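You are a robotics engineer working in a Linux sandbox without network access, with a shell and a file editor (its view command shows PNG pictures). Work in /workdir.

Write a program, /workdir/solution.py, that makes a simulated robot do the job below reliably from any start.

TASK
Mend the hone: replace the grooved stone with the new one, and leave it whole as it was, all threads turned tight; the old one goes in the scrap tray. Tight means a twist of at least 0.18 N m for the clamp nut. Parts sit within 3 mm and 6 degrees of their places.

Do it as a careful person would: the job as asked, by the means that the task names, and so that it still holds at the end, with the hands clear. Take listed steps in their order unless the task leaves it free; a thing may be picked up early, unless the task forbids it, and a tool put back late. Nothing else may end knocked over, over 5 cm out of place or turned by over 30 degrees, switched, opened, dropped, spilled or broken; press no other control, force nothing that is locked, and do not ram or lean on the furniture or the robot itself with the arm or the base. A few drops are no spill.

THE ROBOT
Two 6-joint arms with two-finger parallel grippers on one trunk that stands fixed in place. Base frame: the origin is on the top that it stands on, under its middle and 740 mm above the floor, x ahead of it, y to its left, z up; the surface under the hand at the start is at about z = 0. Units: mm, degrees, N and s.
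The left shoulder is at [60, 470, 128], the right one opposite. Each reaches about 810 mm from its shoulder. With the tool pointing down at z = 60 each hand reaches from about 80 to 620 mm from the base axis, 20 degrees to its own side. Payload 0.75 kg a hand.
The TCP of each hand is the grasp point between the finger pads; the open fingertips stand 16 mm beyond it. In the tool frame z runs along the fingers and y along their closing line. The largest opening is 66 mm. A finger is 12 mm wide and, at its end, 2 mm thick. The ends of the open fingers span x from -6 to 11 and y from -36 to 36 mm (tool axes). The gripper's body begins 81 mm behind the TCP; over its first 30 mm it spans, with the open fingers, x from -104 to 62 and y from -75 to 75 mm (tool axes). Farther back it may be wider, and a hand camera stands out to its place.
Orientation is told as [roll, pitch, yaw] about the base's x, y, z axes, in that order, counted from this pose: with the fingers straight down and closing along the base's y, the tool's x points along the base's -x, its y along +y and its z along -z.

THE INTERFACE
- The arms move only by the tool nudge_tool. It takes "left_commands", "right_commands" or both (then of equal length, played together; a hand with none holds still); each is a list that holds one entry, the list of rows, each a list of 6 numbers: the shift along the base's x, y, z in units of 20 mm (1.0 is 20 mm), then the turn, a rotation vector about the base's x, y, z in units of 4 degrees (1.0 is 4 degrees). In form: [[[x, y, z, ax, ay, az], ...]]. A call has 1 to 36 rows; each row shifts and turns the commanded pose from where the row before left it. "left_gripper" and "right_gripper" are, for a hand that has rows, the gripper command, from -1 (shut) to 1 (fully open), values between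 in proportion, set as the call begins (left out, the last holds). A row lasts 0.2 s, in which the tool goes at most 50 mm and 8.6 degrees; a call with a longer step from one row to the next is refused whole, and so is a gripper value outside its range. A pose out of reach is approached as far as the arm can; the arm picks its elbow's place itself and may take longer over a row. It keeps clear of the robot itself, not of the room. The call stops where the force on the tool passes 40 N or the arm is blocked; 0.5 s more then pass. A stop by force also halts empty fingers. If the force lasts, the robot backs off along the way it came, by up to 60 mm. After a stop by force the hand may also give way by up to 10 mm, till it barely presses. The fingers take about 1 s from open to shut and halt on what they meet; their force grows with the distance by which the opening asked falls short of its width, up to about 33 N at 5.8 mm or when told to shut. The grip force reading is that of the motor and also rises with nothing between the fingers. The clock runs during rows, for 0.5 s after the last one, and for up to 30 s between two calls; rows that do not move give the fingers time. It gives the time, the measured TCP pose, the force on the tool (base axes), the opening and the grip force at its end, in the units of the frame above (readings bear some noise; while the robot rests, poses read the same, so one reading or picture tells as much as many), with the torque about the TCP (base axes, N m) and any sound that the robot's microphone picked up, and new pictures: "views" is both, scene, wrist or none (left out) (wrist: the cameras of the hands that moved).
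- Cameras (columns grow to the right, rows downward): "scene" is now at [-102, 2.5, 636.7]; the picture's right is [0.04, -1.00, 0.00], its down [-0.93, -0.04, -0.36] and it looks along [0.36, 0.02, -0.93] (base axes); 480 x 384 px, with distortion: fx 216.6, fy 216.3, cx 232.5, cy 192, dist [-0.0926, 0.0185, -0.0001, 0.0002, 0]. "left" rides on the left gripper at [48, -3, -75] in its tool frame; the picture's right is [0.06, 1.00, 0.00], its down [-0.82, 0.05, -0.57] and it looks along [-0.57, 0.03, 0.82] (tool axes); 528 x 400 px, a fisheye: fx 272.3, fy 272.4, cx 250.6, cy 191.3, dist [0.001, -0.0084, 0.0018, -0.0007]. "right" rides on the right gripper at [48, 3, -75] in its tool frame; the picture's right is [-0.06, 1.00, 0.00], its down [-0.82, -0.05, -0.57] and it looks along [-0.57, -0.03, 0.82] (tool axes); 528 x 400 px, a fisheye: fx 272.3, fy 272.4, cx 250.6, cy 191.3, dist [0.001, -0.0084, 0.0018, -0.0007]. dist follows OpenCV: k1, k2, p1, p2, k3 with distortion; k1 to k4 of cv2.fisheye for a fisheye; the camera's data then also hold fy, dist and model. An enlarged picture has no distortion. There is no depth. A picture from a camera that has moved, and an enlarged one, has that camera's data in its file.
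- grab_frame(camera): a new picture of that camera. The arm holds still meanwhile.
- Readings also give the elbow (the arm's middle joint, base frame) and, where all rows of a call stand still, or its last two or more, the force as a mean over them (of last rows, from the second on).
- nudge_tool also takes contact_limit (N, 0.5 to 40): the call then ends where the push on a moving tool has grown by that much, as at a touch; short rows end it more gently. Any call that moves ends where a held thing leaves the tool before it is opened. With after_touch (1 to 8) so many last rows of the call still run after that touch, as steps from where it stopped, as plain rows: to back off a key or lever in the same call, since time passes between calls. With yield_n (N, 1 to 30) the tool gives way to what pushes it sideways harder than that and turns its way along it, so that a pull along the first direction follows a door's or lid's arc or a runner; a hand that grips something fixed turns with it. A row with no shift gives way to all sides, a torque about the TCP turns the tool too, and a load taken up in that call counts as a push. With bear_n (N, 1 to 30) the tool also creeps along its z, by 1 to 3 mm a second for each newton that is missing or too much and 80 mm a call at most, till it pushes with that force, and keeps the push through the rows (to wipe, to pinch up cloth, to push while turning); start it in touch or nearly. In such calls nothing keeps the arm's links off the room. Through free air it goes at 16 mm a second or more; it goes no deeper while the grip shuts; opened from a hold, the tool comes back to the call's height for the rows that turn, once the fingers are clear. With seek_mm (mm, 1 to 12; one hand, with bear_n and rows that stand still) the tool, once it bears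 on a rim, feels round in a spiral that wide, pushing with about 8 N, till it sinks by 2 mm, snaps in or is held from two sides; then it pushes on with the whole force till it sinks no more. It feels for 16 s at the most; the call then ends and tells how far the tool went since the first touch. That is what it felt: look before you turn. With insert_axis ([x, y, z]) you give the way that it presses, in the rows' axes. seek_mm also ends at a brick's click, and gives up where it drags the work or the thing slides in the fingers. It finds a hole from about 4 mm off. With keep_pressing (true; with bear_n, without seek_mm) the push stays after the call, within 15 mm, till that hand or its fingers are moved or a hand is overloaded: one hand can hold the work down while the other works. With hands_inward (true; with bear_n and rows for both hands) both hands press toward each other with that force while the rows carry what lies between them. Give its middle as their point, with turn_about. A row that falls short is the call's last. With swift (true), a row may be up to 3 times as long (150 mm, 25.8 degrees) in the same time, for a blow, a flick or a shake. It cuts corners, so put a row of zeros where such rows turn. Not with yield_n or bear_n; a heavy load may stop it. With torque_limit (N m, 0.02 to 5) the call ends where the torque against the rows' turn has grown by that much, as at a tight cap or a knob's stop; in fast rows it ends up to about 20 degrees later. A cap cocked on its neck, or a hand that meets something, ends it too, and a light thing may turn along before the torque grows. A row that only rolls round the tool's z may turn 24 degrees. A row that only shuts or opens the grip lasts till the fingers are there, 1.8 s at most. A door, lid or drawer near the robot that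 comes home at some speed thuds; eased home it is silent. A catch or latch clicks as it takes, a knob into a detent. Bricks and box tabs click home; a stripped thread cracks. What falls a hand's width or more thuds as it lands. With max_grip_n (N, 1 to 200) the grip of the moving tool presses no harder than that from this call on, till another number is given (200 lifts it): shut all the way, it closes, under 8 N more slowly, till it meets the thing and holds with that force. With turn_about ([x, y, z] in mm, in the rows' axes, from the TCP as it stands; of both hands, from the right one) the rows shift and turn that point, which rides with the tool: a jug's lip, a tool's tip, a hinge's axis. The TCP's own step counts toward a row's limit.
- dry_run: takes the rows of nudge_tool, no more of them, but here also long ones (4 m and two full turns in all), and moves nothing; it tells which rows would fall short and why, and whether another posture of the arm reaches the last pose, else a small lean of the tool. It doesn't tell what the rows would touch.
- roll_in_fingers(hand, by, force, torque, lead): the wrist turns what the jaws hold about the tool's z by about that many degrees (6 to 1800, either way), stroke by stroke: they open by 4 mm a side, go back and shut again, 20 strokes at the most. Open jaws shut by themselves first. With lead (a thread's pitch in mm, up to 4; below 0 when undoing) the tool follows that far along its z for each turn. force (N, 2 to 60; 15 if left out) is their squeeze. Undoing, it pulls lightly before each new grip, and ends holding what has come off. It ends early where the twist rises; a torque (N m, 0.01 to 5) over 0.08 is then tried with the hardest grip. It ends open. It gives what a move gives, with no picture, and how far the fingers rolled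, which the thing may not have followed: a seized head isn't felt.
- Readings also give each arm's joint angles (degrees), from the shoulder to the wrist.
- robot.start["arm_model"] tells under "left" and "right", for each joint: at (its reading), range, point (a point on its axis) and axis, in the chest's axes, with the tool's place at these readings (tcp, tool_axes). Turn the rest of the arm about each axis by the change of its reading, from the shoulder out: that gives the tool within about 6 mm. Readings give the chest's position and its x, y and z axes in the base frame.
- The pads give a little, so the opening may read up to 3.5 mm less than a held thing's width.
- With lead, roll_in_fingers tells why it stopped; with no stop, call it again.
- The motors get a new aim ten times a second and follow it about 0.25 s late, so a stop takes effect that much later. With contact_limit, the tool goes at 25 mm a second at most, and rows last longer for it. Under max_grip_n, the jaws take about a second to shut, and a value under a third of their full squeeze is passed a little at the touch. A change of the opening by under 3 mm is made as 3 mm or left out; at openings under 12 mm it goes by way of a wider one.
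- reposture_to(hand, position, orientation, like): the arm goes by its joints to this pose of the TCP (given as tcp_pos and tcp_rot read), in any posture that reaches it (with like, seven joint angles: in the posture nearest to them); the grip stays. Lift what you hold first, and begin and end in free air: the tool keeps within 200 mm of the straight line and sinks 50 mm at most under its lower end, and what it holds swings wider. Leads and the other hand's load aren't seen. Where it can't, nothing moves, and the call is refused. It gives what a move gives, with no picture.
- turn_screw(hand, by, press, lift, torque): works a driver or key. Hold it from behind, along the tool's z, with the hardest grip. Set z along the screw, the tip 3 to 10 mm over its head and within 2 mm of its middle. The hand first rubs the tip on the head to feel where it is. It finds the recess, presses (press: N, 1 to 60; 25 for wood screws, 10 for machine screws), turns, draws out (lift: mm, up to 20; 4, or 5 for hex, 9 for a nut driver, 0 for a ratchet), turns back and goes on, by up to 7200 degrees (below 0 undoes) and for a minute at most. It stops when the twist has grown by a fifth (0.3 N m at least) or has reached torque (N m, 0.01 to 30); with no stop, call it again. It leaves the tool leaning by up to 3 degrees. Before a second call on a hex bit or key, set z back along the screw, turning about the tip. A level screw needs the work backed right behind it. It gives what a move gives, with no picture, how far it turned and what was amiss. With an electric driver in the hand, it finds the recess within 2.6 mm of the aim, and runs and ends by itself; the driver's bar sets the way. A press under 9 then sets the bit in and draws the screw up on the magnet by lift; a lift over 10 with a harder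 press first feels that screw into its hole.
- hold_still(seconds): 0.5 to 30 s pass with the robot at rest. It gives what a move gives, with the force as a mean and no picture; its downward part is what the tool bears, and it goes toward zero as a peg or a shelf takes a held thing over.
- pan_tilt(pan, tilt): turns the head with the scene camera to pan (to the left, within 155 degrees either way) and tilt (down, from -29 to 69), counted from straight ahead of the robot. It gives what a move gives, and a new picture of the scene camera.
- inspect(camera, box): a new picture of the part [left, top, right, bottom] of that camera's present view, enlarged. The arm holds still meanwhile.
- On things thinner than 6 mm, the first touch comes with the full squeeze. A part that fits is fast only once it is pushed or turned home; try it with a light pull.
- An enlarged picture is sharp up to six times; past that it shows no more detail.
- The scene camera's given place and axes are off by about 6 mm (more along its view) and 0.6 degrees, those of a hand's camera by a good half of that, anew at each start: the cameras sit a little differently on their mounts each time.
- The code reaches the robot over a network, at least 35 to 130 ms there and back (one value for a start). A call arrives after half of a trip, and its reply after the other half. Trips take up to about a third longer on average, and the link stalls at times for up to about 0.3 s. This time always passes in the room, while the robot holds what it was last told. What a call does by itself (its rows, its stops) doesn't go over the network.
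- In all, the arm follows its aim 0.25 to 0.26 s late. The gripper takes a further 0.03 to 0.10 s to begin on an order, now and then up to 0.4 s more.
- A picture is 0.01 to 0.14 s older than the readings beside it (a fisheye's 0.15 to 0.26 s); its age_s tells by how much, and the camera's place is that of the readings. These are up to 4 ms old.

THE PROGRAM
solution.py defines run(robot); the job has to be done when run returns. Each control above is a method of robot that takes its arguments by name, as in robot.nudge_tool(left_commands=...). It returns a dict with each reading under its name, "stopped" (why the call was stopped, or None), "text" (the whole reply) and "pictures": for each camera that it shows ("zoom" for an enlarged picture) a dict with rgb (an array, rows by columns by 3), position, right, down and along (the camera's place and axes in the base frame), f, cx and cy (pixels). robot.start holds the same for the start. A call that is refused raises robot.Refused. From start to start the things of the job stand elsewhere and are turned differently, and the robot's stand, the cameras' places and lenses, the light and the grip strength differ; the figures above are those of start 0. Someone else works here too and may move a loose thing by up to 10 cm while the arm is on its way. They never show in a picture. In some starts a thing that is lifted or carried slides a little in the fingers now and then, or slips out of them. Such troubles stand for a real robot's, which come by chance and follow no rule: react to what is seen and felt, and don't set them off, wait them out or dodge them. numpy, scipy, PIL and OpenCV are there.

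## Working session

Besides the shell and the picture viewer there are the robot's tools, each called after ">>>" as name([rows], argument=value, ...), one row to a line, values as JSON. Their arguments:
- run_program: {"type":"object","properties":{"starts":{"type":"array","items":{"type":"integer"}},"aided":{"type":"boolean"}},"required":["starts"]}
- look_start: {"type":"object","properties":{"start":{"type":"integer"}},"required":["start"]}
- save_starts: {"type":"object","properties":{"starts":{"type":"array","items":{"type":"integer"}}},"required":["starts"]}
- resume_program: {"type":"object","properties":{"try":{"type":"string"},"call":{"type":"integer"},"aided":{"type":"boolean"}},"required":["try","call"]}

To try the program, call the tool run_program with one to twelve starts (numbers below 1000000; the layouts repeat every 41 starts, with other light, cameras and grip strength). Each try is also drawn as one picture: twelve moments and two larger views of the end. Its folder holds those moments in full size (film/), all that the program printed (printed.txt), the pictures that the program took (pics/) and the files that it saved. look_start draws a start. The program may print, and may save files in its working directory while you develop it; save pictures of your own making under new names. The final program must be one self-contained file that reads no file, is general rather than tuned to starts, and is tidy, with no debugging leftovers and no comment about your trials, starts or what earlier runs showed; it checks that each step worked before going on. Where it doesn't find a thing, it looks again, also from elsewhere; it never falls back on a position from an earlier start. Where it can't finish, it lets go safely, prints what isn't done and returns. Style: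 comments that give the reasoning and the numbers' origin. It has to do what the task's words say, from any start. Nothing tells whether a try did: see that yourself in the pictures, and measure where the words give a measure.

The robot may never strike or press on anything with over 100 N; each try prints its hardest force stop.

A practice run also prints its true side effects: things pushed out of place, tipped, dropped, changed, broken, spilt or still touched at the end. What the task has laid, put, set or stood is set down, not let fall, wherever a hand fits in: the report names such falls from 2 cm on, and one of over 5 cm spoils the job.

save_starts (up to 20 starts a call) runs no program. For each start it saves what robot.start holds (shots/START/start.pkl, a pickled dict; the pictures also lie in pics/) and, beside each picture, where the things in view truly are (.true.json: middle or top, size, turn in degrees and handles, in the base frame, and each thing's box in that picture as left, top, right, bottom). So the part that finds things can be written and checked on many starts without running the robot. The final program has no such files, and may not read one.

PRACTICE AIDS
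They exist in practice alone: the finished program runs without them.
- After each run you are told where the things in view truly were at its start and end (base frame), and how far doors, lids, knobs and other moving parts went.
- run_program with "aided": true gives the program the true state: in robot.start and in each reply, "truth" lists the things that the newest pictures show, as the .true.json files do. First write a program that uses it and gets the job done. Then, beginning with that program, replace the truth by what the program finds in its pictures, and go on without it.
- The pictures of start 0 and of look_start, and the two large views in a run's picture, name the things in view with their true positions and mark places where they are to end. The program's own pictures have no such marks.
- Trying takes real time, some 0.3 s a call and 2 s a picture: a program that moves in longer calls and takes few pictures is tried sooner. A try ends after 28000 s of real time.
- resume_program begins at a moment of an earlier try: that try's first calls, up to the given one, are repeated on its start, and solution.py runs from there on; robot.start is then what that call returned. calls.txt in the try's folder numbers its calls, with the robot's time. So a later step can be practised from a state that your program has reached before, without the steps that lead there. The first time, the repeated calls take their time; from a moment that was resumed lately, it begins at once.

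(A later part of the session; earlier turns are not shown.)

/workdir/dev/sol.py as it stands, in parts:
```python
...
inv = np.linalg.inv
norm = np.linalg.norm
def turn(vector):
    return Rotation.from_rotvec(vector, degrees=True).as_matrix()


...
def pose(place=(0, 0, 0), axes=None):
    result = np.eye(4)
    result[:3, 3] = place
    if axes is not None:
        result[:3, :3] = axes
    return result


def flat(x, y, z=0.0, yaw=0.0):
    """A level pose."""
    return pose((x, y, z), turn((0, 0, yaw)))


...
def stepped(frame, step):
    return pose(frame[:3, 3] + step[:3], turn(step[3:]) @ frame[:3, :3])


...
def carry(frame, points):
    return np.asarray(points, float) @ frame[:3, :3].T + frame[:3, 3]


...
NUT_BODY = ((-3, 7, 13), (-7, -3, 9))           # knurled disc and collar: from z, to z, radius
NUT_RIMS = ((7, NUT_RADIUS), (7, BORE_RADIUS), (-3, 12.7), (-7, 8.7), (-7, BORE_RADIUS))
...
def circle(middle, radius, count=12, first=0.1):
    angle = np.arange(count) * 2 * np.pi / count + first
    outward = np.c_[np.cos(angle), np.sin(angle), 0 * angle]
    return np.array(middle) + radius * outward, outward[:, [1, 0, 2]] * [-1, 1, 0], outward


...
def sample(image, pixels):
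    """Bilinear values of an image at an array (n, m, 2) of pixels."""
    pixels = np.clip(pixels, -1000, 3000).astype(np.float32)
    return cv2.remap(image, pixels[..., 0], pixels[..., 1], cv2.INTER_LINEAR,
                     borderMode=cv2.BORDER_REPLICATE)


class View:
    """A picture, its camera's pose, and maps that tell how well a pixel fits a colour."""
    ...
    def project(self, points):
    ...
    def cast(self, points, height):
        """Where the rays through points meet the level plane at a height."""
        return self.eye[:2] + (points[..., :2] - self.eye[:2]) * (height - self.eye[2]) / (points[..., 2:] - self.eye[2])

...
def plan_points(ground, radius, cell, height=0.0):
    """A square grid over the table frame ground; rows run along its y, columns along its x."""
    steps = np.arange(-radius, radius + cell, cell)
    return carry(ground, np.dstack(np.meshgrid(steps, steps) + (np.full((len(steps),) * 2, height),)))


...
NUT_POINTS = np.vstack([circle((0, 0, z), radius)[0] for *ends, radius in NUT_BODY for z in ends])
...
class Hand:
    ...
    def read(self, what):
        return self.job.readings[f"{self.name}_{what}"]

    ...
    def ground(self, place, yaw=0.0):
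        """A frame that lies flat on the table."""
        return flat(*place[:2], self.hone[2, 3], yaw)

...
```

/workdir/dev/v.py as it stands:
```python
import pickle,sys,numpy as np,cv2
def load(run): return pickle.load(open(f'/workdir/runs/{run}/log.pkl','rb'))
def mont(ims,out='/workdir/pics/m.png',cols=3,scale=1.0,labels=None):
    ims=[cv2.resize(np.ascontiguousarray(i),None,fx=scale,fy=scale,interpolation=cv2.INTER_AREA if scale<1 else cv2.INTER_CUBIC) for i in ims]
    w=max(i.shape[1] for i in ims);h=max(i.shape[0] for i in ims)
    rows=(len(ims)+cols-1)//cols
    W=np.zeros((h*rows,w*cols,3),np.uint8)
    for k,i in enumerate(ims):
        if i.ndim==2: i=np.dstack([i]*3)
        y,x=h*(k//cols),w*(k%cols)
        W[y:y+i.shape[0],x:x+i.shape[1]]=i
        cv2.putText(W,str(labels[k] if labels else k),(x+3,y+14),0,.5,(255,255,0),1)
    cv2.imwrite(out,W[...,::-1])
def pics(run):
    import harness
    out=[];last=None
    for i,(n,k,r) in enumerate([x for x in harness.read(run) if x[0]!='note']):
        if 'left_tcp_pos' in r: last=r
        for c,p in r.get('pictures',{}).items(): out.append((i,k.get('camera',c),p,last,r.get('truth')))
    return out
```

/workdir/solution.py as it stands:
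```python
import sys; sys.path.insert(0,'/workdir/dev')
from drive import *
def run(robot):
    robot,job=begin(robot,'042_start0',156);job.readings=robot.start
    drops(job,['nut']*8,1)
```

>>> resume_program(try="042_start0", call=156, aided=true)

```text
start 0: the program ran to its end; ended at 1026 s after 456 calls; force stops 2, the hardest at 41 N; side effects: none; picture: runs/044_start0/film.png
truly, at the start (base frame, mm): new stone middle [109.0, 317.0, 13.0], turned 39.0 degrees; stone clamp middle [95.0, -51.0, 45.0], turned -90.0 degrees; clamp nut middle [95.0, -59.0, 59.0], turned -90.0 degrees; grooved stone middle [95.0, 25.0, 25.0], turned -90.0 degrees; tray top [12.0, -238.0, 4.0], turned -98.0 degrees; honing leaflet middle [316.0, -89.0, 133.0], turned -90.0 degrees; scrap tray middle [12.0, -238.0, 13.0], turned -98.0 degrees
truly, at the end (base frame, mm): new stone middle [109.0, 317.0, 13.0], turned 39.0 degrees; stone clamp middle [153.0, -260.0, 7.0], turned -134.0 degrees; clamp nut middle [135.0, -187.0, 13.0], turned 110.0 degrees; grooved stone middle [95.0, 25.0, 25.0], turned -90.0 degrees; tray top [12.0, -238.0, 4.0], turned -98.0 degrees; honing leaflet middle [317.0, -89.0, 133.0], turned -90.0 degrees; scrap tray middle [12.0, -238.0, 13.0], turned -98.0 degrees
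take: the fingers do not get down beside the nut 213
182 nut table fell ([88.0, -192.0, 13.0], 90) ok 93 calls, tilt 0
take: the fingers do not get down beside the nut 402
take: the hand does not get over the nut 438
take: the nut has left the fingers 463
take: the hand does not get over the nut 499
take: the hand does not get over the nut 535
take: the fingers do not get down beside the nut 569
  [584] stopped: stopped in row 24 (right hand): the force on the tool passed its limit at 40 N (the readings are from after the stop); the commanded pose is now the measured one
take: the right arm was stopped (stopped in row 24 (right hand): the force on the tool passed its limit at 40 N (the readings are from after the stop); the commanded pose is now the measured one) 585
  [610] stopped: stopped in row 4 (right hand): the force on the tool passed its limit at 41 N (the readings are from after the stop); the commanded pose is now the measured one
take: the right arm was stopped (stopped in row 4 (right hand): the force on the tool passed its limit at 41 N (the readings are from after the stop); the commanded pose is now the measured one) 611
321 nut table fell ([135.0, -187.0, 13.0], 90) FAILED 288 calls, tilt 90
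```

```bash
cd /workdir/dev; grep -v "fit 0\.\|fit 1\.\|search" ../runs/044_start0/log.txt | cut -c1-130 | head -120
```

```text
159     nut [ 152. -166.    7.] [0. 0. 1.] 0.88
159     found nut [109.5  53.9   7.    0.    0.   88.1]
160     grasp [   0.    0.   12.   -0.   -0. -105.] lean 0 opening 37
164     nut [ 152.7 -166.     5.8] [0. 0. 1.] 0.79
164     near [ 0.7 -0.  -1.2  0.   0.   0. ]
178     hold nut [-0.2 -0.1  0.5 -0.  -0.4 -0. ]
182 == state 182 t 273.3 dropped nut
185 TRUE (array([132., -14.,  13.]), -7.0, 90)
188     nut [  64.4 -257.9   12.9] [1. 0. 0.] 0.62
188     found nut [198.5 -36.7  12.9 -67.9  70.1  67.9]
189     grasp [-12.   0.   0.  69. -69. -69.] lean 0 opening 26
193     nut [  53.8 -254.2   14.2] [-1.  0.  0.] 0.6
196     nut [  60.9 -282.4   18.4] [ 0.97 -0.26  0.  ] 0.53
197     nut [ -26.7 -253.5   12.7] [-0.86  0.1   0.5 ] 0.43
198     nut [  56.7 -317.8    9.3] [1. 0. 0.] 0.49
199     nut [  83.7 -188.2   11.1] [0. 1. 0.] 0.64
202     nut [  85.2 -189.8   11.1] [0. 1. 0.] 0.64
202     found nut [ 131.1  -13.7   11.1 -126.3    2.   126.3]
203     grasp [  -9.    0.    9.   98.    0. -151.] lean 24 opening 37
207     nut [  89.6 -191.3    9.1] [0. 1. 0.] 0.62
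207     near [ 2.1 -4.5 -1.6  0.   0.   0. ]
219     nut [  85.1 -190.2   11.1] [0. 1. 0.] 0.62
219     found nut [ 131.5  -13.8   11.1 -126.3    2.   126.3]
220     grasp [-12.   0.   0.  69. -69. -69.] lean 0 opening 26
224     nut [  85.9 -191.1   10.5] [0. 1. 0.] 0.66
224     near [ 0.6 -0.7 -0.9  0.   0.   0. ]
239     spot [ 130. -215.   19.] lean 48 twist -121 2
255     put at -2.0
260     nut [ 120.4 -211.4    5.1] [0. 0. 1.] 0.8
260     found nut [153.9  20.7   5.1   0.    0.   88.1]
261     grasp [  0.   0.  12.  -0.  -0. -90.] lean 0 opening 37
265     nut [ 120.6 -212.8    7. ] [0. 0. 1.] 0.82
265     near [ 0.2 -1.4  1.9  0.   0.   0. ]
277     hold nut [-0.7 -0.1 -1.  -0.  -0.1  0. ]
279     hold nut [-0.7 -0.1 -1.  -0.  -0.1 -0. ]
281     spot [ 160. -155.   20.] lean 0 twist 61 0
283     hold nut [-0.8 -0.1 -1.   0.   0.   0. ]
292     put at -0.7
297     nut [ 153.  -151.3    5.1] [0. 0. 1.] 0.87
297     found nut [94.9 55.3  5.1  0.   0.  88.1]
298     grasp [   0.    0.   12.   -0.   -0. -105.] lean 0 opening 37
302     nut [ 153.  -151.7    5.8] [0. 0. 1.] 0.77
302     near [ 0.1 -0.4  0.7  0.   0.   0. ]
314     hold nut [-0.1 -0.1  0.2 -0.  -0.5 -0. ]
321 == state 321 t 485.9 dropped nut
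324 TRUE (array([127.,  33.,  13.]), 110.0, 90)
327     nut [  76.9 -175.4   16.6] [1. 0. 0.] 0.6
330     nut [  45.4 -149.7   10.9] [0.05 0.86 0.5 ] 0.69
330     found nut [ 89.8 -52.2  10.9 -87.7   4.  151.9]
332     grasp [ -9.   4.  11. -73.  18. 136.] lean 24 opening 38
336     nut [  38.  -159.9   14.3] [-0.1  -0.96 -0.26] 0.55
339     nut [  73.  -173.2   12.9] [1. 0. 0.] 0.6
342     nut [  54.5 -151.4   10.9] [0.05 0.86 0.5 ] 0.7
342     found nut [ 91.8 -43.1  10.9 -87.7   4.  151.9]
343     grasp [ -10.   -0.   15.   38.   -1. -107.] lean 36 opening 43
349     nut [  51.8 -144.7   14.4] [-0.1  -0.96  0.26] 0.57
352     nut [  65.  -170.5   12.9] [ 0.97 -0.26  0.  ] 0.59
353     nut [  69.6 -212.8   11.2] [1. 0. 0.] 0.5
354     nut [ 130.3 -185.5    6.4] [0.93 0.26 0.26] 0.43
355     nut [   2.3 -143.     7.5] [0.05 0.86 0.5 ] 0.6
358     nut [  17.1 -143.7    9.2] [0.05 0.86 0.5 ] 0.57
359     nut [ -34.  -186.    13.3] [-0.95  0.15  0.26] 0.48
360     nut [  37.2 -146.2    9.2] [0.05 0.86 0.5 ] 0.55
361     nut [ -40.9 -155.2   21.2] [ 0.96 -0.05 -0.26] 0.44
362     nut [  66.7 -236.3    6.4] [ 0.96 -0.05  0.26] 0.55
363     nut [ -45.1 -177.9   12.6] [ 0.96 -0.05 -0.26] 0.46
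364     nut [ 132.  -183.1   15. ] [-0.9  -0.36  0.26] 0.57
365     nut [ 130.7 -183.4   16.7] [-0.9  -0.36  0.26] 0.57
365     found nut [126.2  32.   16.7  45.4  64.9 -59.2]
366     grasp [-11.   0.   7.   0. -39.  -0.] lean 36 opening 37
370     nut [ 130.9 -188.4    7.5] [-0.26  0.03  0.97] 0.63
373     nut [ 135.9 -185.1   13.3] [0.93 0.26 0.26] 0.55
374     nut [  88.6 -101.6   14.1] [ 0.07 -0.7  -0.71] 0.49
375     nut [ 162.9 -231.8   12.9] [-0.71  0.71  0.  ] 0.53
376     nut [  73.2 -207.2   13.3] [-0.96 -0.11  0.26] 0.5
377     nut [139.9 -91.1  12.9] [-1.  0.  0.] 0.43
378     nut [ 208.6 -199.7    7.2] [0.87 0.   0.5 ] 0.5
379     nut [  76.7 -177.4   10.7] [ 0.97  0.   -0.26] 0.54
380     nut [  67.1 -269.1    7.5] [-0.97  0.26  0.  ] 0.4
381     nut [109.6 -42.8  12.9] [1. 0. 0.] 0.56
382     nut [  54.5 -260.    14.3] [ 0.96 -0.05 -0.26] 0.41
383     nut [200.8 -60.2  12.7] [0.87 0.   0.5 ] 0.49
384     nut [123.6 -34.8  12.9] [-1.  0.  0.] 0.67
387     nut [127.9 -50.1  16.5] [-1.  0.  0.] 0.74
387     found nut [ -7.1  33.5  16.5  70.6  68.4 -70.6]
388     grasp [-11.  -2.  -6.   7. -98.   7.] lean 12 opening 38
392     nut [123.1 -59.3  16.9] [-0.96 -0.11 -0.26] 0.54
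392     near [-0.4  9.2  4.8  0.   0.   0. ]
408     nut [128.1 -71.7  12.9] [-1.  0.  0.] 0.72
408     found nut [ 14.5  33.   12.9  70.6  68.4 -70.6]
409     grasp [-13.   5.  -4. -19. -89. -19.] lean 24 opening 37
413     nut [119.1 -72.   24.2] [0.97 0.   0.26] 0.41
416     nut [124.2 -75.9  28.3] [1. 0. 0.] 0.61
416     found nut [ 18.6  28.9  28.3 -67.9  70.1  67.9]
417     grasp [-12.   0.   4.   0. -54.  -0.] lean 36 opening 37
421     nut [140.7 -82.3  25.4] [ 0.71  0.   -0.71] 0.4
424     nut [128.  -71.2  12.9] [-1.  0.  0.] 0.71
424     found nut [ 14.   33.   12.9  70.6  68.4 -70.6]
425     grasp [-13.   5.  -4. -19. -89. -19.] lean 24 opening 37
430     nut [117.3 -76.4  27.3] [0.97 0.   0.26] 0.39
433     nut [123.6 -52.6  19.9] [1. 0. 0.] 0.62
433     found nut [ -4.7  29.1  19.9 -67.9  70.1  67.9]
434     grasp [-12.   0.   4.   0. -54.  -0.] lean 36 opening 37
438     nut [137.2 -51.2  11.7] [ 0.71  0.   -0.71] 0.45
444     nut [128.  -63.1  12.9] [-1.  0.  0.] 0.72
444     found nut [  6.   33.2  12.9  70.6  68.4 -70.6]
445     grasp [ -12.    0.    0. -127.   -0.  127.] lean 0 opening 37
449     nut [131.8 -72.   13.3] [-0.96 -0.11  0.26] 0.53
449     near [-0.3  8.8 -3.8  0.   0.   0. ]
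470     nut [128.  -54.1  21.6] [-1.  0.  0.] 0.66
470     found nut [ -3.1  33.4  21.6  70.6  68.4 -70.6]
471     grasp [ -11.    0.   -6.   -0. -102.   -0.] lean 12 opening 37
475     nut [127.7 -62.5  21.5] [0.97 0.   0.26] 0.51
478     nut [124.  -46.8  12.9] [1. 0. 0.] 0.62
478     found nut [-10.5  29.7  12.9 -67.9  70.1  67.9]
479     grasp [-15.  -5.   3.   5. -60.  27.] lean 36 opening 40
483     nut [152.5 -54.6  26.1] [ 0.71  0.   -0.71] 0.34
486     nut [127.6 -56.2  21.6] [-1.  0.  0.] 0.73
486     found nut [ -1.   33.   21.6  70.6  68.4 -70.6]
487     grasp [ -11.    0.   -6.   -0. -102.   -0.] lean 12 opening 37
```

```bash
cd /workdir/dev && ls -l --time-style=full-iso ../runs/044_start0/*.pkl ../runs/044_start0/film.png ../runs/044_start0/solution.py | cut -c30-; python3 - <<'EOF'
import v
P={p[0]+156:p for p in v.pics('044_start0')}
ids=[159,164,199,207,224,330,354,364,365,370,373,387]
v.mont([P[i][2]['rgb'] for i in ids],cols=4,scale=0.62,labels=ids)
EOF
```

```text
65023 1970-01-01 00:00:00.000000000 +0000 ../runs/044_start0/film.png
  178 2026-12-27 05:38:23.108979456 +0000 ../runs/044_start0/solution.py
56817 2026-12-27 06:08:30.055309936 +0000 ../runs/044_start0/spy.pkl
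94936 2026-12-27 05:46:01.309245496 +0000 ../runs/044_start0/state_182.pkl
94932 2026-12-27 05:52:51.186305013 +0000 ../runs/044_start0/state_321.pkl
```

View /workdir/pics/m.png

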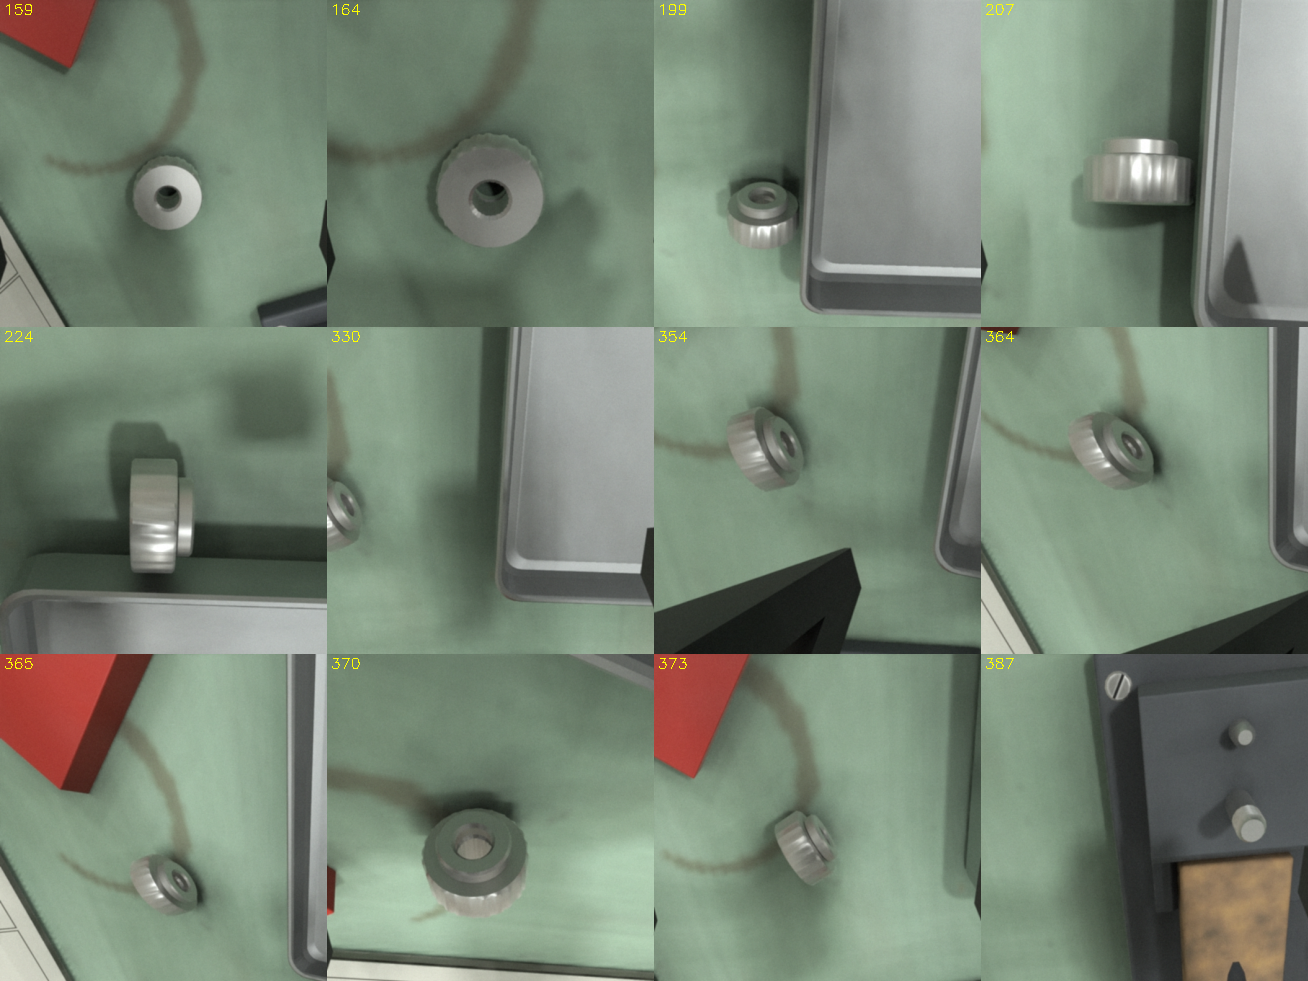

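```bash
cd /workdir/dev && cat > nutset.py <<'EOF'
# collects the nut zooms of runs: (run, call, picture, ground point aimed at, true nut in the hand's terms or None)
import sys,pickle,numpy as np,v
from sol import *
def collect(run,off):
    out=[];last=None
    for i,cam,p,r,t in v.pics(run):
        nut=[x for x in t or [] if 'nut' in x['name']]
        if nut: last=nut[0]
        if p['f']<400 or cam=='scene' or r[cam+'_gripper_width']<50: continue
        view=View(p);mid=np.array(view.image.shape[1::-1])/2
        d=view.camera[:3,:3]@[(mid[0]-p['cx'])/p['f'],(mid[1]-p['cy'])/p['f'],1]
        c=view.cast(view.eye+d,10)
        out.append(dict(run=run,i=i+off,p=p,c=c,true=last and (np.array(last['centre']),last['yaw'],last.get('tilt',0))))
    return out
if __name__=='__main__':
    S=collect('041_start117',264)+collect('044_start0',156)
    pickle.dump(S,open('/tmp/nutset.pkl','wb'));print(len(S))
    print([(s['i'],int(norm(s['c']-s['true'][0][:2]))) for s in S])
EOF
python3 nutset.py; python3 - <<'EOF'
import pickle,v,sys
S=pickle.load(open('/tmp/nutset.pkl','rb'))
ids=[(0,268),(0,283),(0,286),(1,207),(1,224),(1,370)]
import numpy as np,cv2
ims=[]
for k,i in ids:
    s=[s for s in S if s['i']==i and s['run'].startswith(('041','044')[k])][0];im=s['p']['rgb']
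    h,w=im.shape[:2];cy={207:280,224:300,370:330}.get(i,h//2);cx={207:250,224:250,370:240}.get(i,w//2)
    ims.append(im[max(cy-140,0):cy+140,cx-140:cx+140])
v.mont(ims,cols=3,scale=1.5,labels=[i for _,i in ids])
EOF
```

```text
96
[(268, 6), (271, 6), (274, 6), (277, 5), (280, 4), (283, 6), (286, 5), (289, 5), (292, 5), (159, 11), (164, 7), (188, 58), (193, 77), (196, 82), (197, 121), (198, 119), (199, 30), (202, 10), (207, 4), (219, 11), (224, 2), (260, 20), (265, 6), (297, 11), (302, 6), (327, 42), (330, 61), (336, 100), (339, 93), (342, 65), (349, 81), (352, 83), (353, 89), (354, 24), (355, 143), (358, 135), (359, 139), (360, 74), (361, 197), (362, 73), (363, 203), (364, 21), (365, 24), (370, 13), (373, 10), (374, 59), (375, 61), (376, 79), (377, 77), (378, 87), (379, 93), (380, 68), (381, 122), (382, 136), (383, 126), (384, 130), (387, 141), (392, 139), (408, 116), (413, 113), (416, 104), (421, 110), (424, 100), (430, 114), (433, 105), (438, 133), (444, 123), (449, 121), (470, 104), (475, 134), (478, 122), (483, 138), (486, 129), (491, 131), (494, 120), (499, 132), (505, 122), (511, 128), (514, 112), (519, 132), (522, 121), (527, 119), (530, 109), (535, 131), (541, 121), (546, 118), (549, 108), (554, 137), (557, 128), (562, 137), (575, 135), (578, 163), (591, 163), (600, 165), (603, 154), (606, 129)]
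```

View /workdir/pics/m.png

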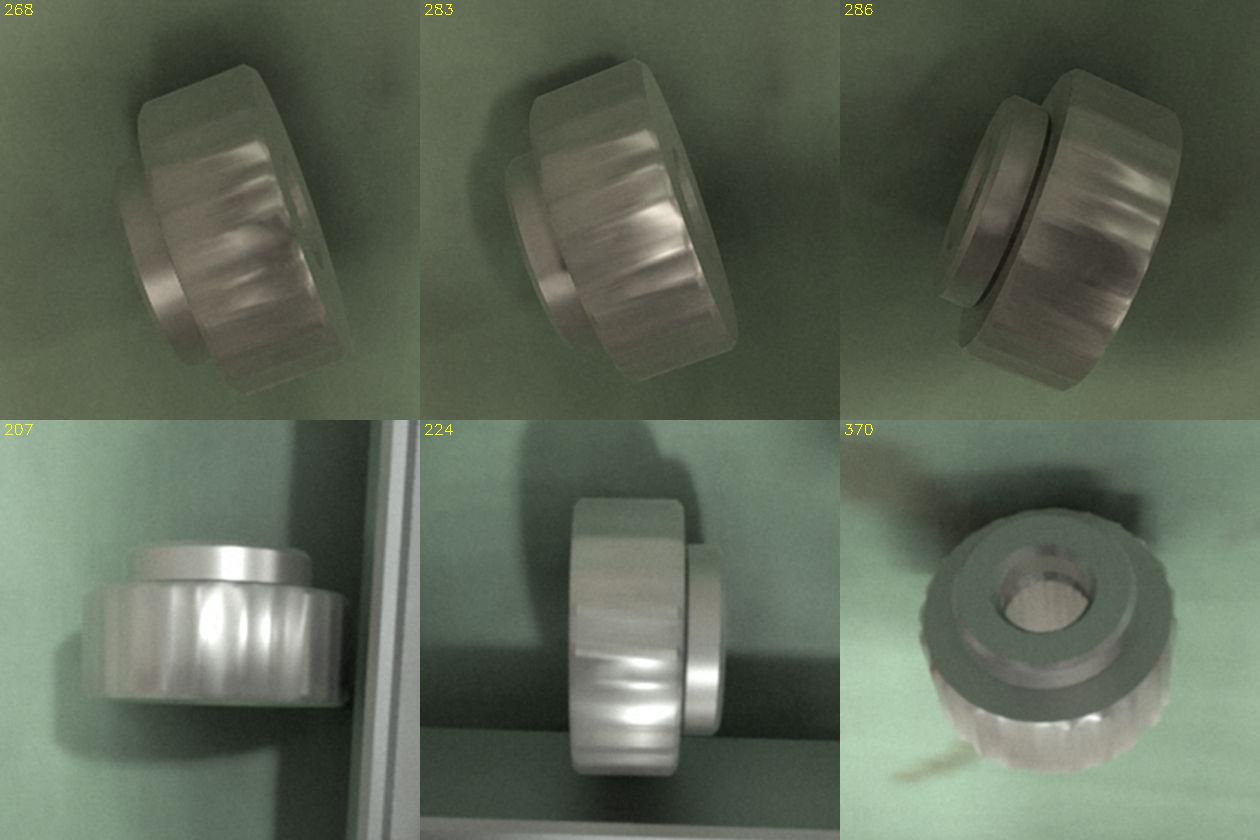

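```bash
cd /workdir/dev && cat > nutb.py <<'EOF'
import pickle,time,sys
from sol import *
PAR=dict(faint=0.02,flute=0.35,blank=0.5,base=0.0,soft=0.8,step=15,around=0.0,norm=60,odd=0.04,top=10,junction=1)
def nut_edges2(eye,P):
    rims=list(NUT_RIMS)+[(-3,9)]*P['junction']
    parts=[circle((0,0,z),r,int(8*r))[:2] for z,r in rims]
    parts=[(p,a,np.ones(len(p))) for p,a in parts]
    across=np.cross((0,0,1),eye)/norm(eye[:2]);toward=np.r_[eye[:2]/norm(eye[:2]),0]
    for low,high,radius in NUT_BODY:
        heights=np.arange(low+0.8,high-0.5,0.8)[:,None]*[0,0,1]
        for a in (np.linspace(-90,90,13) if radius>10 else (-90,90)):
            w=1 if abs(a)==90 else P['flute']*np.cos(np.radians(a))*norm(eye[:2])/norm(eye)
            parts.append((heights+radius*(np.sin(np.radians(a))*across+np.cos(np.radians(a))*toward),0*heights+[0,0,1],np.full(len(heights),w)))
    # blank faces: weight<0 marks them
    for z,r in ((7,7.5),(7,8.9),(7,10.3),(-7,7),(-3,11)):
        p,a,_=circle((0,0,z),r,int(4*r));parts.append((p,a,np.full(len(p),-P['blank']*max(np.sign(z)*(eye[2]-z)/norm(eye),0))))
    points,along,w=(np.concatenate(p) for p in zip(*parts))
    ray=eye-points
    nearest=-(points*ray)[:,:2].sum(1)/(ray[:,:2]**2).sum(1)
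    seen=np.ones(len(points),bool)
    for low,high,radius in NUT_BODY:
        enter,leave=np.clip(np.sort(([[low+0.1],[high-0.1]]-points[:,2])/ray[:,2],axis=0),0,1)
        closest=points+np.clip(nearest,enter,leave)[:,None]*ray
        seen&=(enter==leave)|(norm(closest[:,:2],axis=1)>radius-0.6)
    return points[seen],along[seen],w[seen]
def match2(view,ground,radius,supports,P):
    cell,half,level=0.5,50,ground[2,3]+10
    pixels=view.project(plan_points(ground,radius+half*cell,cell,10))
    corner=ground[:2,3]-radius-half*cell
    blur=max(P.get('blur',0.3)*norm(np.diff(pixels[len(pixels)//2],axis=0),axis=1).mean()/cell,0.5)
    plan=sample(cv2.GaussianBlur(np.log(view.image+8),(0,0),blur),pixels)
    dy,dx=np.gradient(plan,axis=(0,1))
    e=(dx*dx+dy*dy).sum(2)
    grain=np.dstack([(dy*dy-dx*dx).sum(2),-2*(dx*dy).sum(2),e])*(sample(view.clear,pixels)/(e+P['faint']**2))[...,None]
    def strokes(frame):
        points,along,w=nut_edges2(carry(inv(frame),view.eye),P)
        at=view.cast(carry(frame,points),level)
        x,y=(view.cast(carry(frame,points+along),level)-at).T
        length=np.hypot(x,y)+1e-9;pos=np.maximum(w,0)
        total=(pos*length).sum()
        return (at-corner)/cell,np.c_[pos*(x*x-y*y)/length,pos*2*x*y/length,np.minimum(w,0)-P['base']*pos*length]/(total+P['norm'])*(1+P['norm']/200)
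    def score(frame):
        cells,weights=strokes(frame);return (sample(grain,cells[None])[0]*weights).sum()
    matches,soft=[],cv2.GaussianBlur(grain,(0,0),P['soft'])
    for tilt in np.arange(0,181,15):
        for yaw in np.arange(0,360,P['step']/max(np.sin(np.radians(tilt)),1/24)):
            axes=turn((0,0,yaw))@turn((0,tilt,0))
            for support in supports:
                height=ground[2,3]+support-(NUT_POINTS@axes[2]).min()
                cells,weights=strokes(pose((*view.cast(ground[:3,3]+[0,0,10],height),height),axes))
                column,row=np.clip(np.rint(cells-radius/cell),0,2*half).astype(int).T
                kernel=np.zeros((2*half+1,2*half+1,3),np.float32);np.add.at(kernel,(row,column),weights)
                _,value,_,where=cv2.minMaxLoc(cv2.matchTemplate(soft,kernel,cv2.TM_CCORR))
                middle=np.r_[corner+(np.array(where)+half)*cell,level]
                matches.append((value-P['odd']*(tilt%90>0),pose((*view.cast(middle,height),height),axes),tilt))
    results=[]
    for _,frame,tilt in sorted(matches,key=lambda m:-m[0])[:P['top']]:
        moves=[np.r_[m,0,0,0] for m in ([0.4,0,0],[0,0.4,0],(frame[:3,3]-view.eye)/100)]+[np.array([0,0,0,0,0,4.])]
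        for size in (1,1,1,1,.5,.5):
            for m in moves: frame=max((stepped(frame,k*size*m) for k in (0,-1,1)),key=score)
        results.append((frame,score(frame)-P['odd']*(tilt%90>0)))
    results.sort(key=lambda r:-r[1])
    return results,strokes
S=pickle.load(open('/tmp/nutset.pkl','rb'))
def label(s):
    d=norm(s['c']-s['true'][0][:2])
    if 33<d<56: return None
    if d>=56: return 'neg'
    if s['true'][2]<10: return np.array([0,0,1.])
    if s['run'].startswith('041'): return np.array([-.96,-.28,0])
    return np.array([0,1.,0]) if s['i']<300 else np.array([.94,.34,0])
def one(a):
    s,P=a;l=label(s);view=View(s['p']);near=norm(view.eye-np.r_[s['c'],10])<150
    on=abs(s['c'][0]-95)<70 and s['c'][1]>-120
    r,_=match2(view,flat(*s['c'],0),16 if near else 32,[0,12,38] if on and isinstance(l,str) else [0],P)
    if isinstance(l,str): return s['i'],None,r[0][1]
    good=[x[1] for x in r if x[0][:3,2]@l>0.9 and norm(x[0][:2,3]-s['true'][0][:2])<14];bad=[x[1] for x in r if x[0][:3,2]@l<0.8]
    return s['i'],max(good+[0]),max(bad+[0])
def bench(**k):
    from multiprocessing import Pool
    P=dict(PAR,**k);neg=[s for s in S if isinstance(label(s),str) and s['i'] in (188,193,196,330,342,349,355,361,375,384,387,392,408,416,486,557,578)]
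    with Pool(2) as pool: R=pool.map(one,[(s,P) for s in S if isinstance(label(s),np.ndarray)]+[(s,P) for s in neg])
    pos=[r for r in R if r[1] is not None];ng=sorted(r[2] for r in R if r[1] is None)
    print(k,'pos min %.2f med %.2f'%(min(r[1] for r in pos),np.median([r[1] for r in pos])),'wrong',[r[0] for r in pos if r[2]>r[1]],'margins',np.sort([r[1]-r[2] for r in pos])[:4].round(2),'neg',np.round(ng[-3:],2),flush=True)
    return R
if __name__=='__main__':
    cv2.setNumThreads(1)
    t=time.time();R=bench();print(time.time()-t);print([(i,a and round(a,2),round(b,2)) for i,a,b in R])
    s=[s for s in S if s['i']==370][0];print(View(s['p']).eye-s['true'][0])
EOF
OMP_NUM_THREADS=1 OPENBLAS_NUM_THREADS=1 python3 nutb.py 2>&1 | sed 's/np.float64//g'
```

```text
{} pos min 0.54 med 0.70 wrong [] margins [0.02 0.09 0.1  0.12] neg [0.66 0.66 0.71]
46.67020845413208
[(268, (0.59), (0.57)), (271, (0.69), (0.52)), (274, (0.7), (0.53)), (277, (0.61), (0.49)), (280, (0.63), (0.48)), (283, (0.66), (0.45)), (286, (0.74), (0.47)), (289, (0.74), (0.55)), (292, (0.54), (0.31)), (159, (0.74), (0.55)), (164, (0.72), (0.57)), (199, (0.71), (0.55)), (202, (0.68), (0.53)), (207, (0.68), (0.6)), (219, (0.69), (0.53)), (224, (0.74), (0.57)), (260, (0.73), (0.57)), (265, (0.75), (0.57)), (297, (0.75), (0.54)), (302, (0.71), 0), (354, (0.63), (0.52)), (364, (0.71), (0.47)), (365, (0.69), (0.52)), (370, (0.8), (0.6)), (373, (0.57), (0.43)), (188, None, (0.5)), (193, None, (0.6)), (196, None, (0.54)), (330, None, (0.56)), (342, None, (0.56)), (349, None, (0.53)), (355, None, (0.65)), (361, None, (0.52)), (375, None, (0.5)), (384, None, (0.71)), (387, None, (0.66)), (392, None, (0.57)), (408, None, (0.63)), (416, None, (0.63)), (486, None, (0.61)), (557, None, (0.62)), (578, None, (0.66))]
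[-103.   -34.5   74.8]
```

```bash
cd /workdir/dev && cat > t13.py <<'EOF'
from nutb import *
import v
ims=[];L=[]
for i in (193,355,384,387,408,416,557,578,268,292,373,354):
    s=[s for s in S if s['i']==i][0];view=View(s['p']);near=norm(view.eye-np.r_[s['c'],10])<150
    on=abs(s['c'][0]-95)<70 and s['c'][1]>-120
    r,_=match2(view,flat(*s['c'],0),16 if near else 32,[0,12,38] if on else [0],PAR)
    f=r[0][0];im=s['p']['rgb'].copy();p,a,w=nut_edges2(carry(inv(f),view.eye),PAR)
    for u in view.project(carry(f,p[w==1])): cv2.circle(im,tuple(int(round(x)) for x in u),1,(255,255,0),-1)
    c=view.project(f[:3,3]).astype(int);im=cv2.copyMakeBorder(im,160,160,160,160,0)[c[1]:c[1]+320,c[0]:c[0]+320];ims.append(im);L.append('%d %.2f'%(i,r[0][1]))
v.mont(ims,cols=4,labels=L)
EOF
python3 t13.py
```

```text
(no output)
```

View /workdir/pics/m.png

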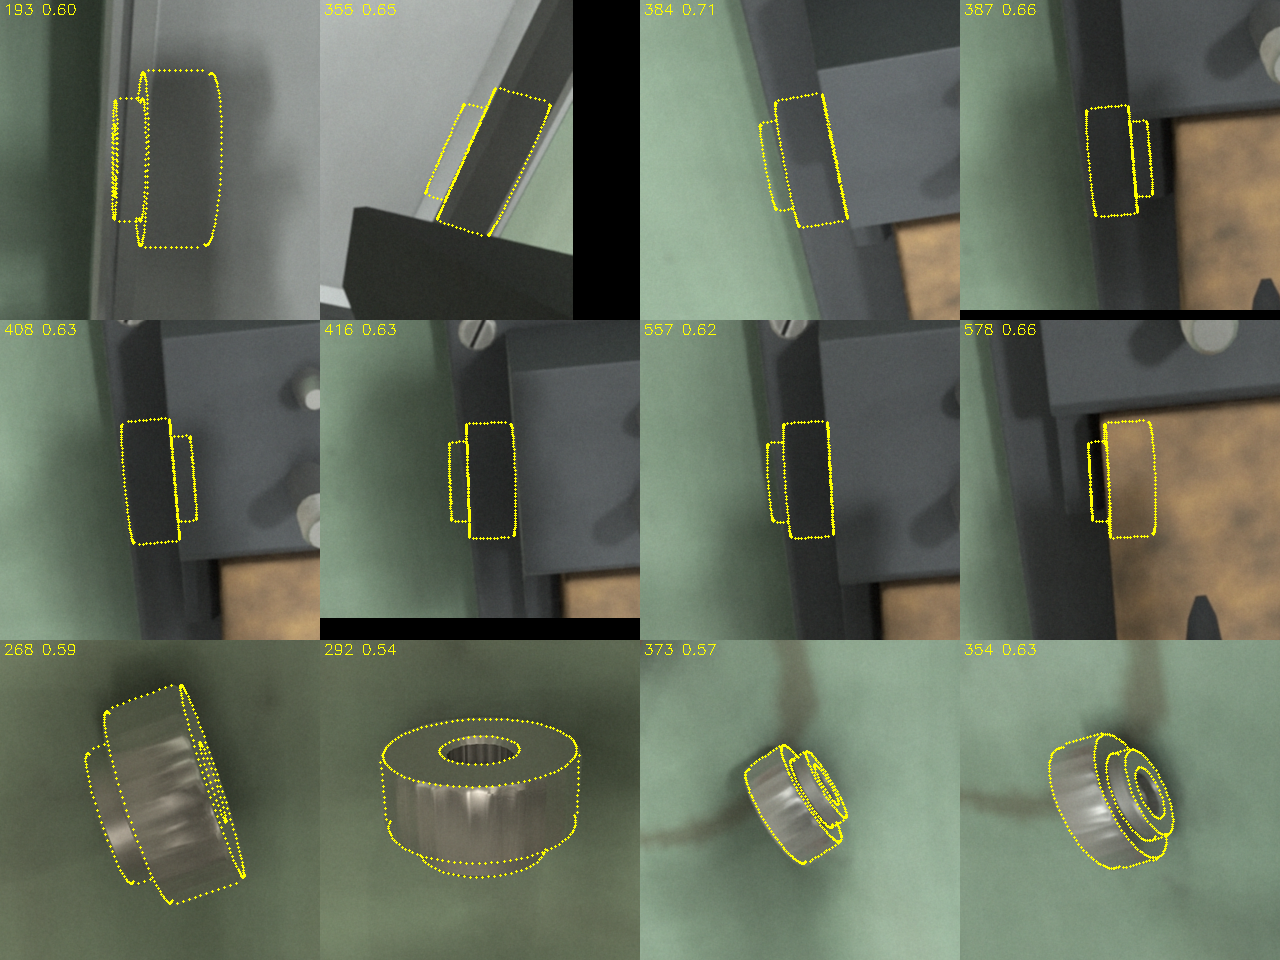

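```bash
cd /workdir/dev && python3 - <<'EOF'
s=open('nutb.py').read()
a=s.index("        length=np.hypot(x,y)+1e-9;pos");b=s.index("    matches,soft=")
s=s[:a]+'''        length=np.hypot(x,y)+1e-9;pos=np.maximum(w,0)*length
        u=np.c_[x*x-y*y,2*x*y]/length[:,None]**2
        m=pos@u;share=(1+np.outer([1,-1],u@m/norm(m)))/2*pos
        share/=(share.sum(1,keepdims=True)+P['norm']/2)/(1+P['norm']/200)
        return (at-corner)/cell,np.dstack([share[...,None]*u,np.minimum(w,0)/pos.sum()-P['base']*share])
    def score(frame):
        cells,weights=strokes(frame);h=(sample(grain,cells[None])*weights).sum((1,2))
        return h.min()*P['min']+h.max()*(1-P['min'])
'''+s[b:]
s=s.replace("np.add.at(kernel,(row,column),weights)","np.add.at(kernel,(row,column),weights.mean(0))").replace("PAR=dict(","PAR=dict(min=0.8,")
s=s[:s.index("    t=time.time();R=bench()")]+'''    for k in eval(sys.argv[1]): bench(**k)
'''
open('nutb.py','w').write(s)
EOF
export OMP_NUM_THREADS=1 OPENBLAS_NUM_THREADS=1; python3 nutb.py "[{},dict(norm=20),dict(faint=0.012),dict(flute=0.7),dict(min=1.0),dict(blank=1.0),dict(blank=0),dict(junction=0),dict(blur=0.2)]" 2>&1 | sed 's/np.float64//g'
```

```text
{} pos min 0.42 med 0.63 wrong [] margins [0.03 0.05 0.05 0.06] neg [0.35 0.36 0.37]
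{'norm': 20} pos min 0.42 med 0.62 wrong [] margins [0.03 0.04 0.04 0.05] neg [0.35 0.37 0.37]
{'faint': 0.012} pos min 0.43 med 0.64 wrong [] margins [0.03 0.04 0.04 0.06] neg [0.37 0.4  0.4 ]
{'flute': 0.7} pos min 0.41 med 0.65 wrong [] margins [0.02 0.06 0.06 0.06] neg [0.35 0.36 0.37]
{'min': 1.0} pos min 0.37 med 0.61 wrong [224] margins [-0.    0.    0.01  0.03] neg [0.31 0.32 0.33]
{'blank': 1.0} pos min 0.40 med 0.60 wrong [] margins [0.02 0.05 0.06 0.07] neg [0.35 0.35 0.37]
{'blank': 0} pos min 0.44 med 0.66 wrong [] margins [0.01 0.02 0.03 0.05] neg [0.35 0.36 0.37]
{'junction': 0} pos min 0.42 med 0.62 wrong [] margins [0.04 0.06 0.08 0.09] neg [0.33 0.35 0.37]
{'blur': 0.2} pos min 0.40 med 0.63 wrong [] margins [0.01 0.04 0.06 0.07] neg [0.34 0.35 0.38]
```

```bash
cd /workdir/dev && export OMP_NUM_THREADS=1 OPENBLAS_NUM_THREADS=1; python3 nutb.py "[dict(junction=0,min=0.6),dict(junction=0,min=0.6,flute=0.7,norm=150),dict(junction=0,min=0.7,flute=0.7,norm=150,blur=0.4),dict(junction=0,min=0.7,flute=1.0,norm=150,faint=0.015,blank=0.8),dict(junction=0,min=0.7,flute=0.7,norm=150,odd=0.08,soft=1.2),dict(junction=0,min=0.7,flute=0.7,norm=400,odd=0.08,faint=0.03)]" 2>&1 | sed 's/np.float64//g'
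```

```text
{'junction': 0, 'min': 0.6} pos min 0.48 med 0.66 wrong [] margins [0.06 0.08 0.08 0.1 ] neg [0.41 0.42 0.46]
{'junction': 0, 'min': 0.6, 'flute': 0.7, 'norm': 150} pos min 0.48 med 0.70 wrong [] margins [0.03 0.04 0.07 0.08] neg [0.44 0.45 0.46]
{'junction': 0, 'min': 0.7, 'flute': 0.7, 'norm': 150, 'blur': 0.4} pos min 0.44 med 0.67 wrong [] margins [0.02 0.03 0.05 0.07] neg [0.41 0.41 0.42]
{'junction': 0, 'min': 0.7, 'flute': 1.0, 'norm': 150, 'faint': 0.015, 'blank': 0.8} pos min 0.48 med 0.67 wrong [] margins [0.03 0.04 0.07 0.07] neg [0.43 0.45 0.46]
{'junction': 0, 'min': 0.7, 'flute': 0.7, 'norm': 150, 'odd': 0.08, 'soft': 1.2} pos min 0.45 med 0.69 wrong [] margins [0.03 0.07 0.08 0.11] neg [0.37 0.37 0.39]
{'junction': 0, 'min': 0.7, 'flute': 0.7, 'norm': 400, 'odd': 0.08, 'faint': 0.03} pos min 0.44 med 0.68 wrong [] margins [0.07 0.08 0.08 0.09] neg [0.36 0.38 0.38]
```

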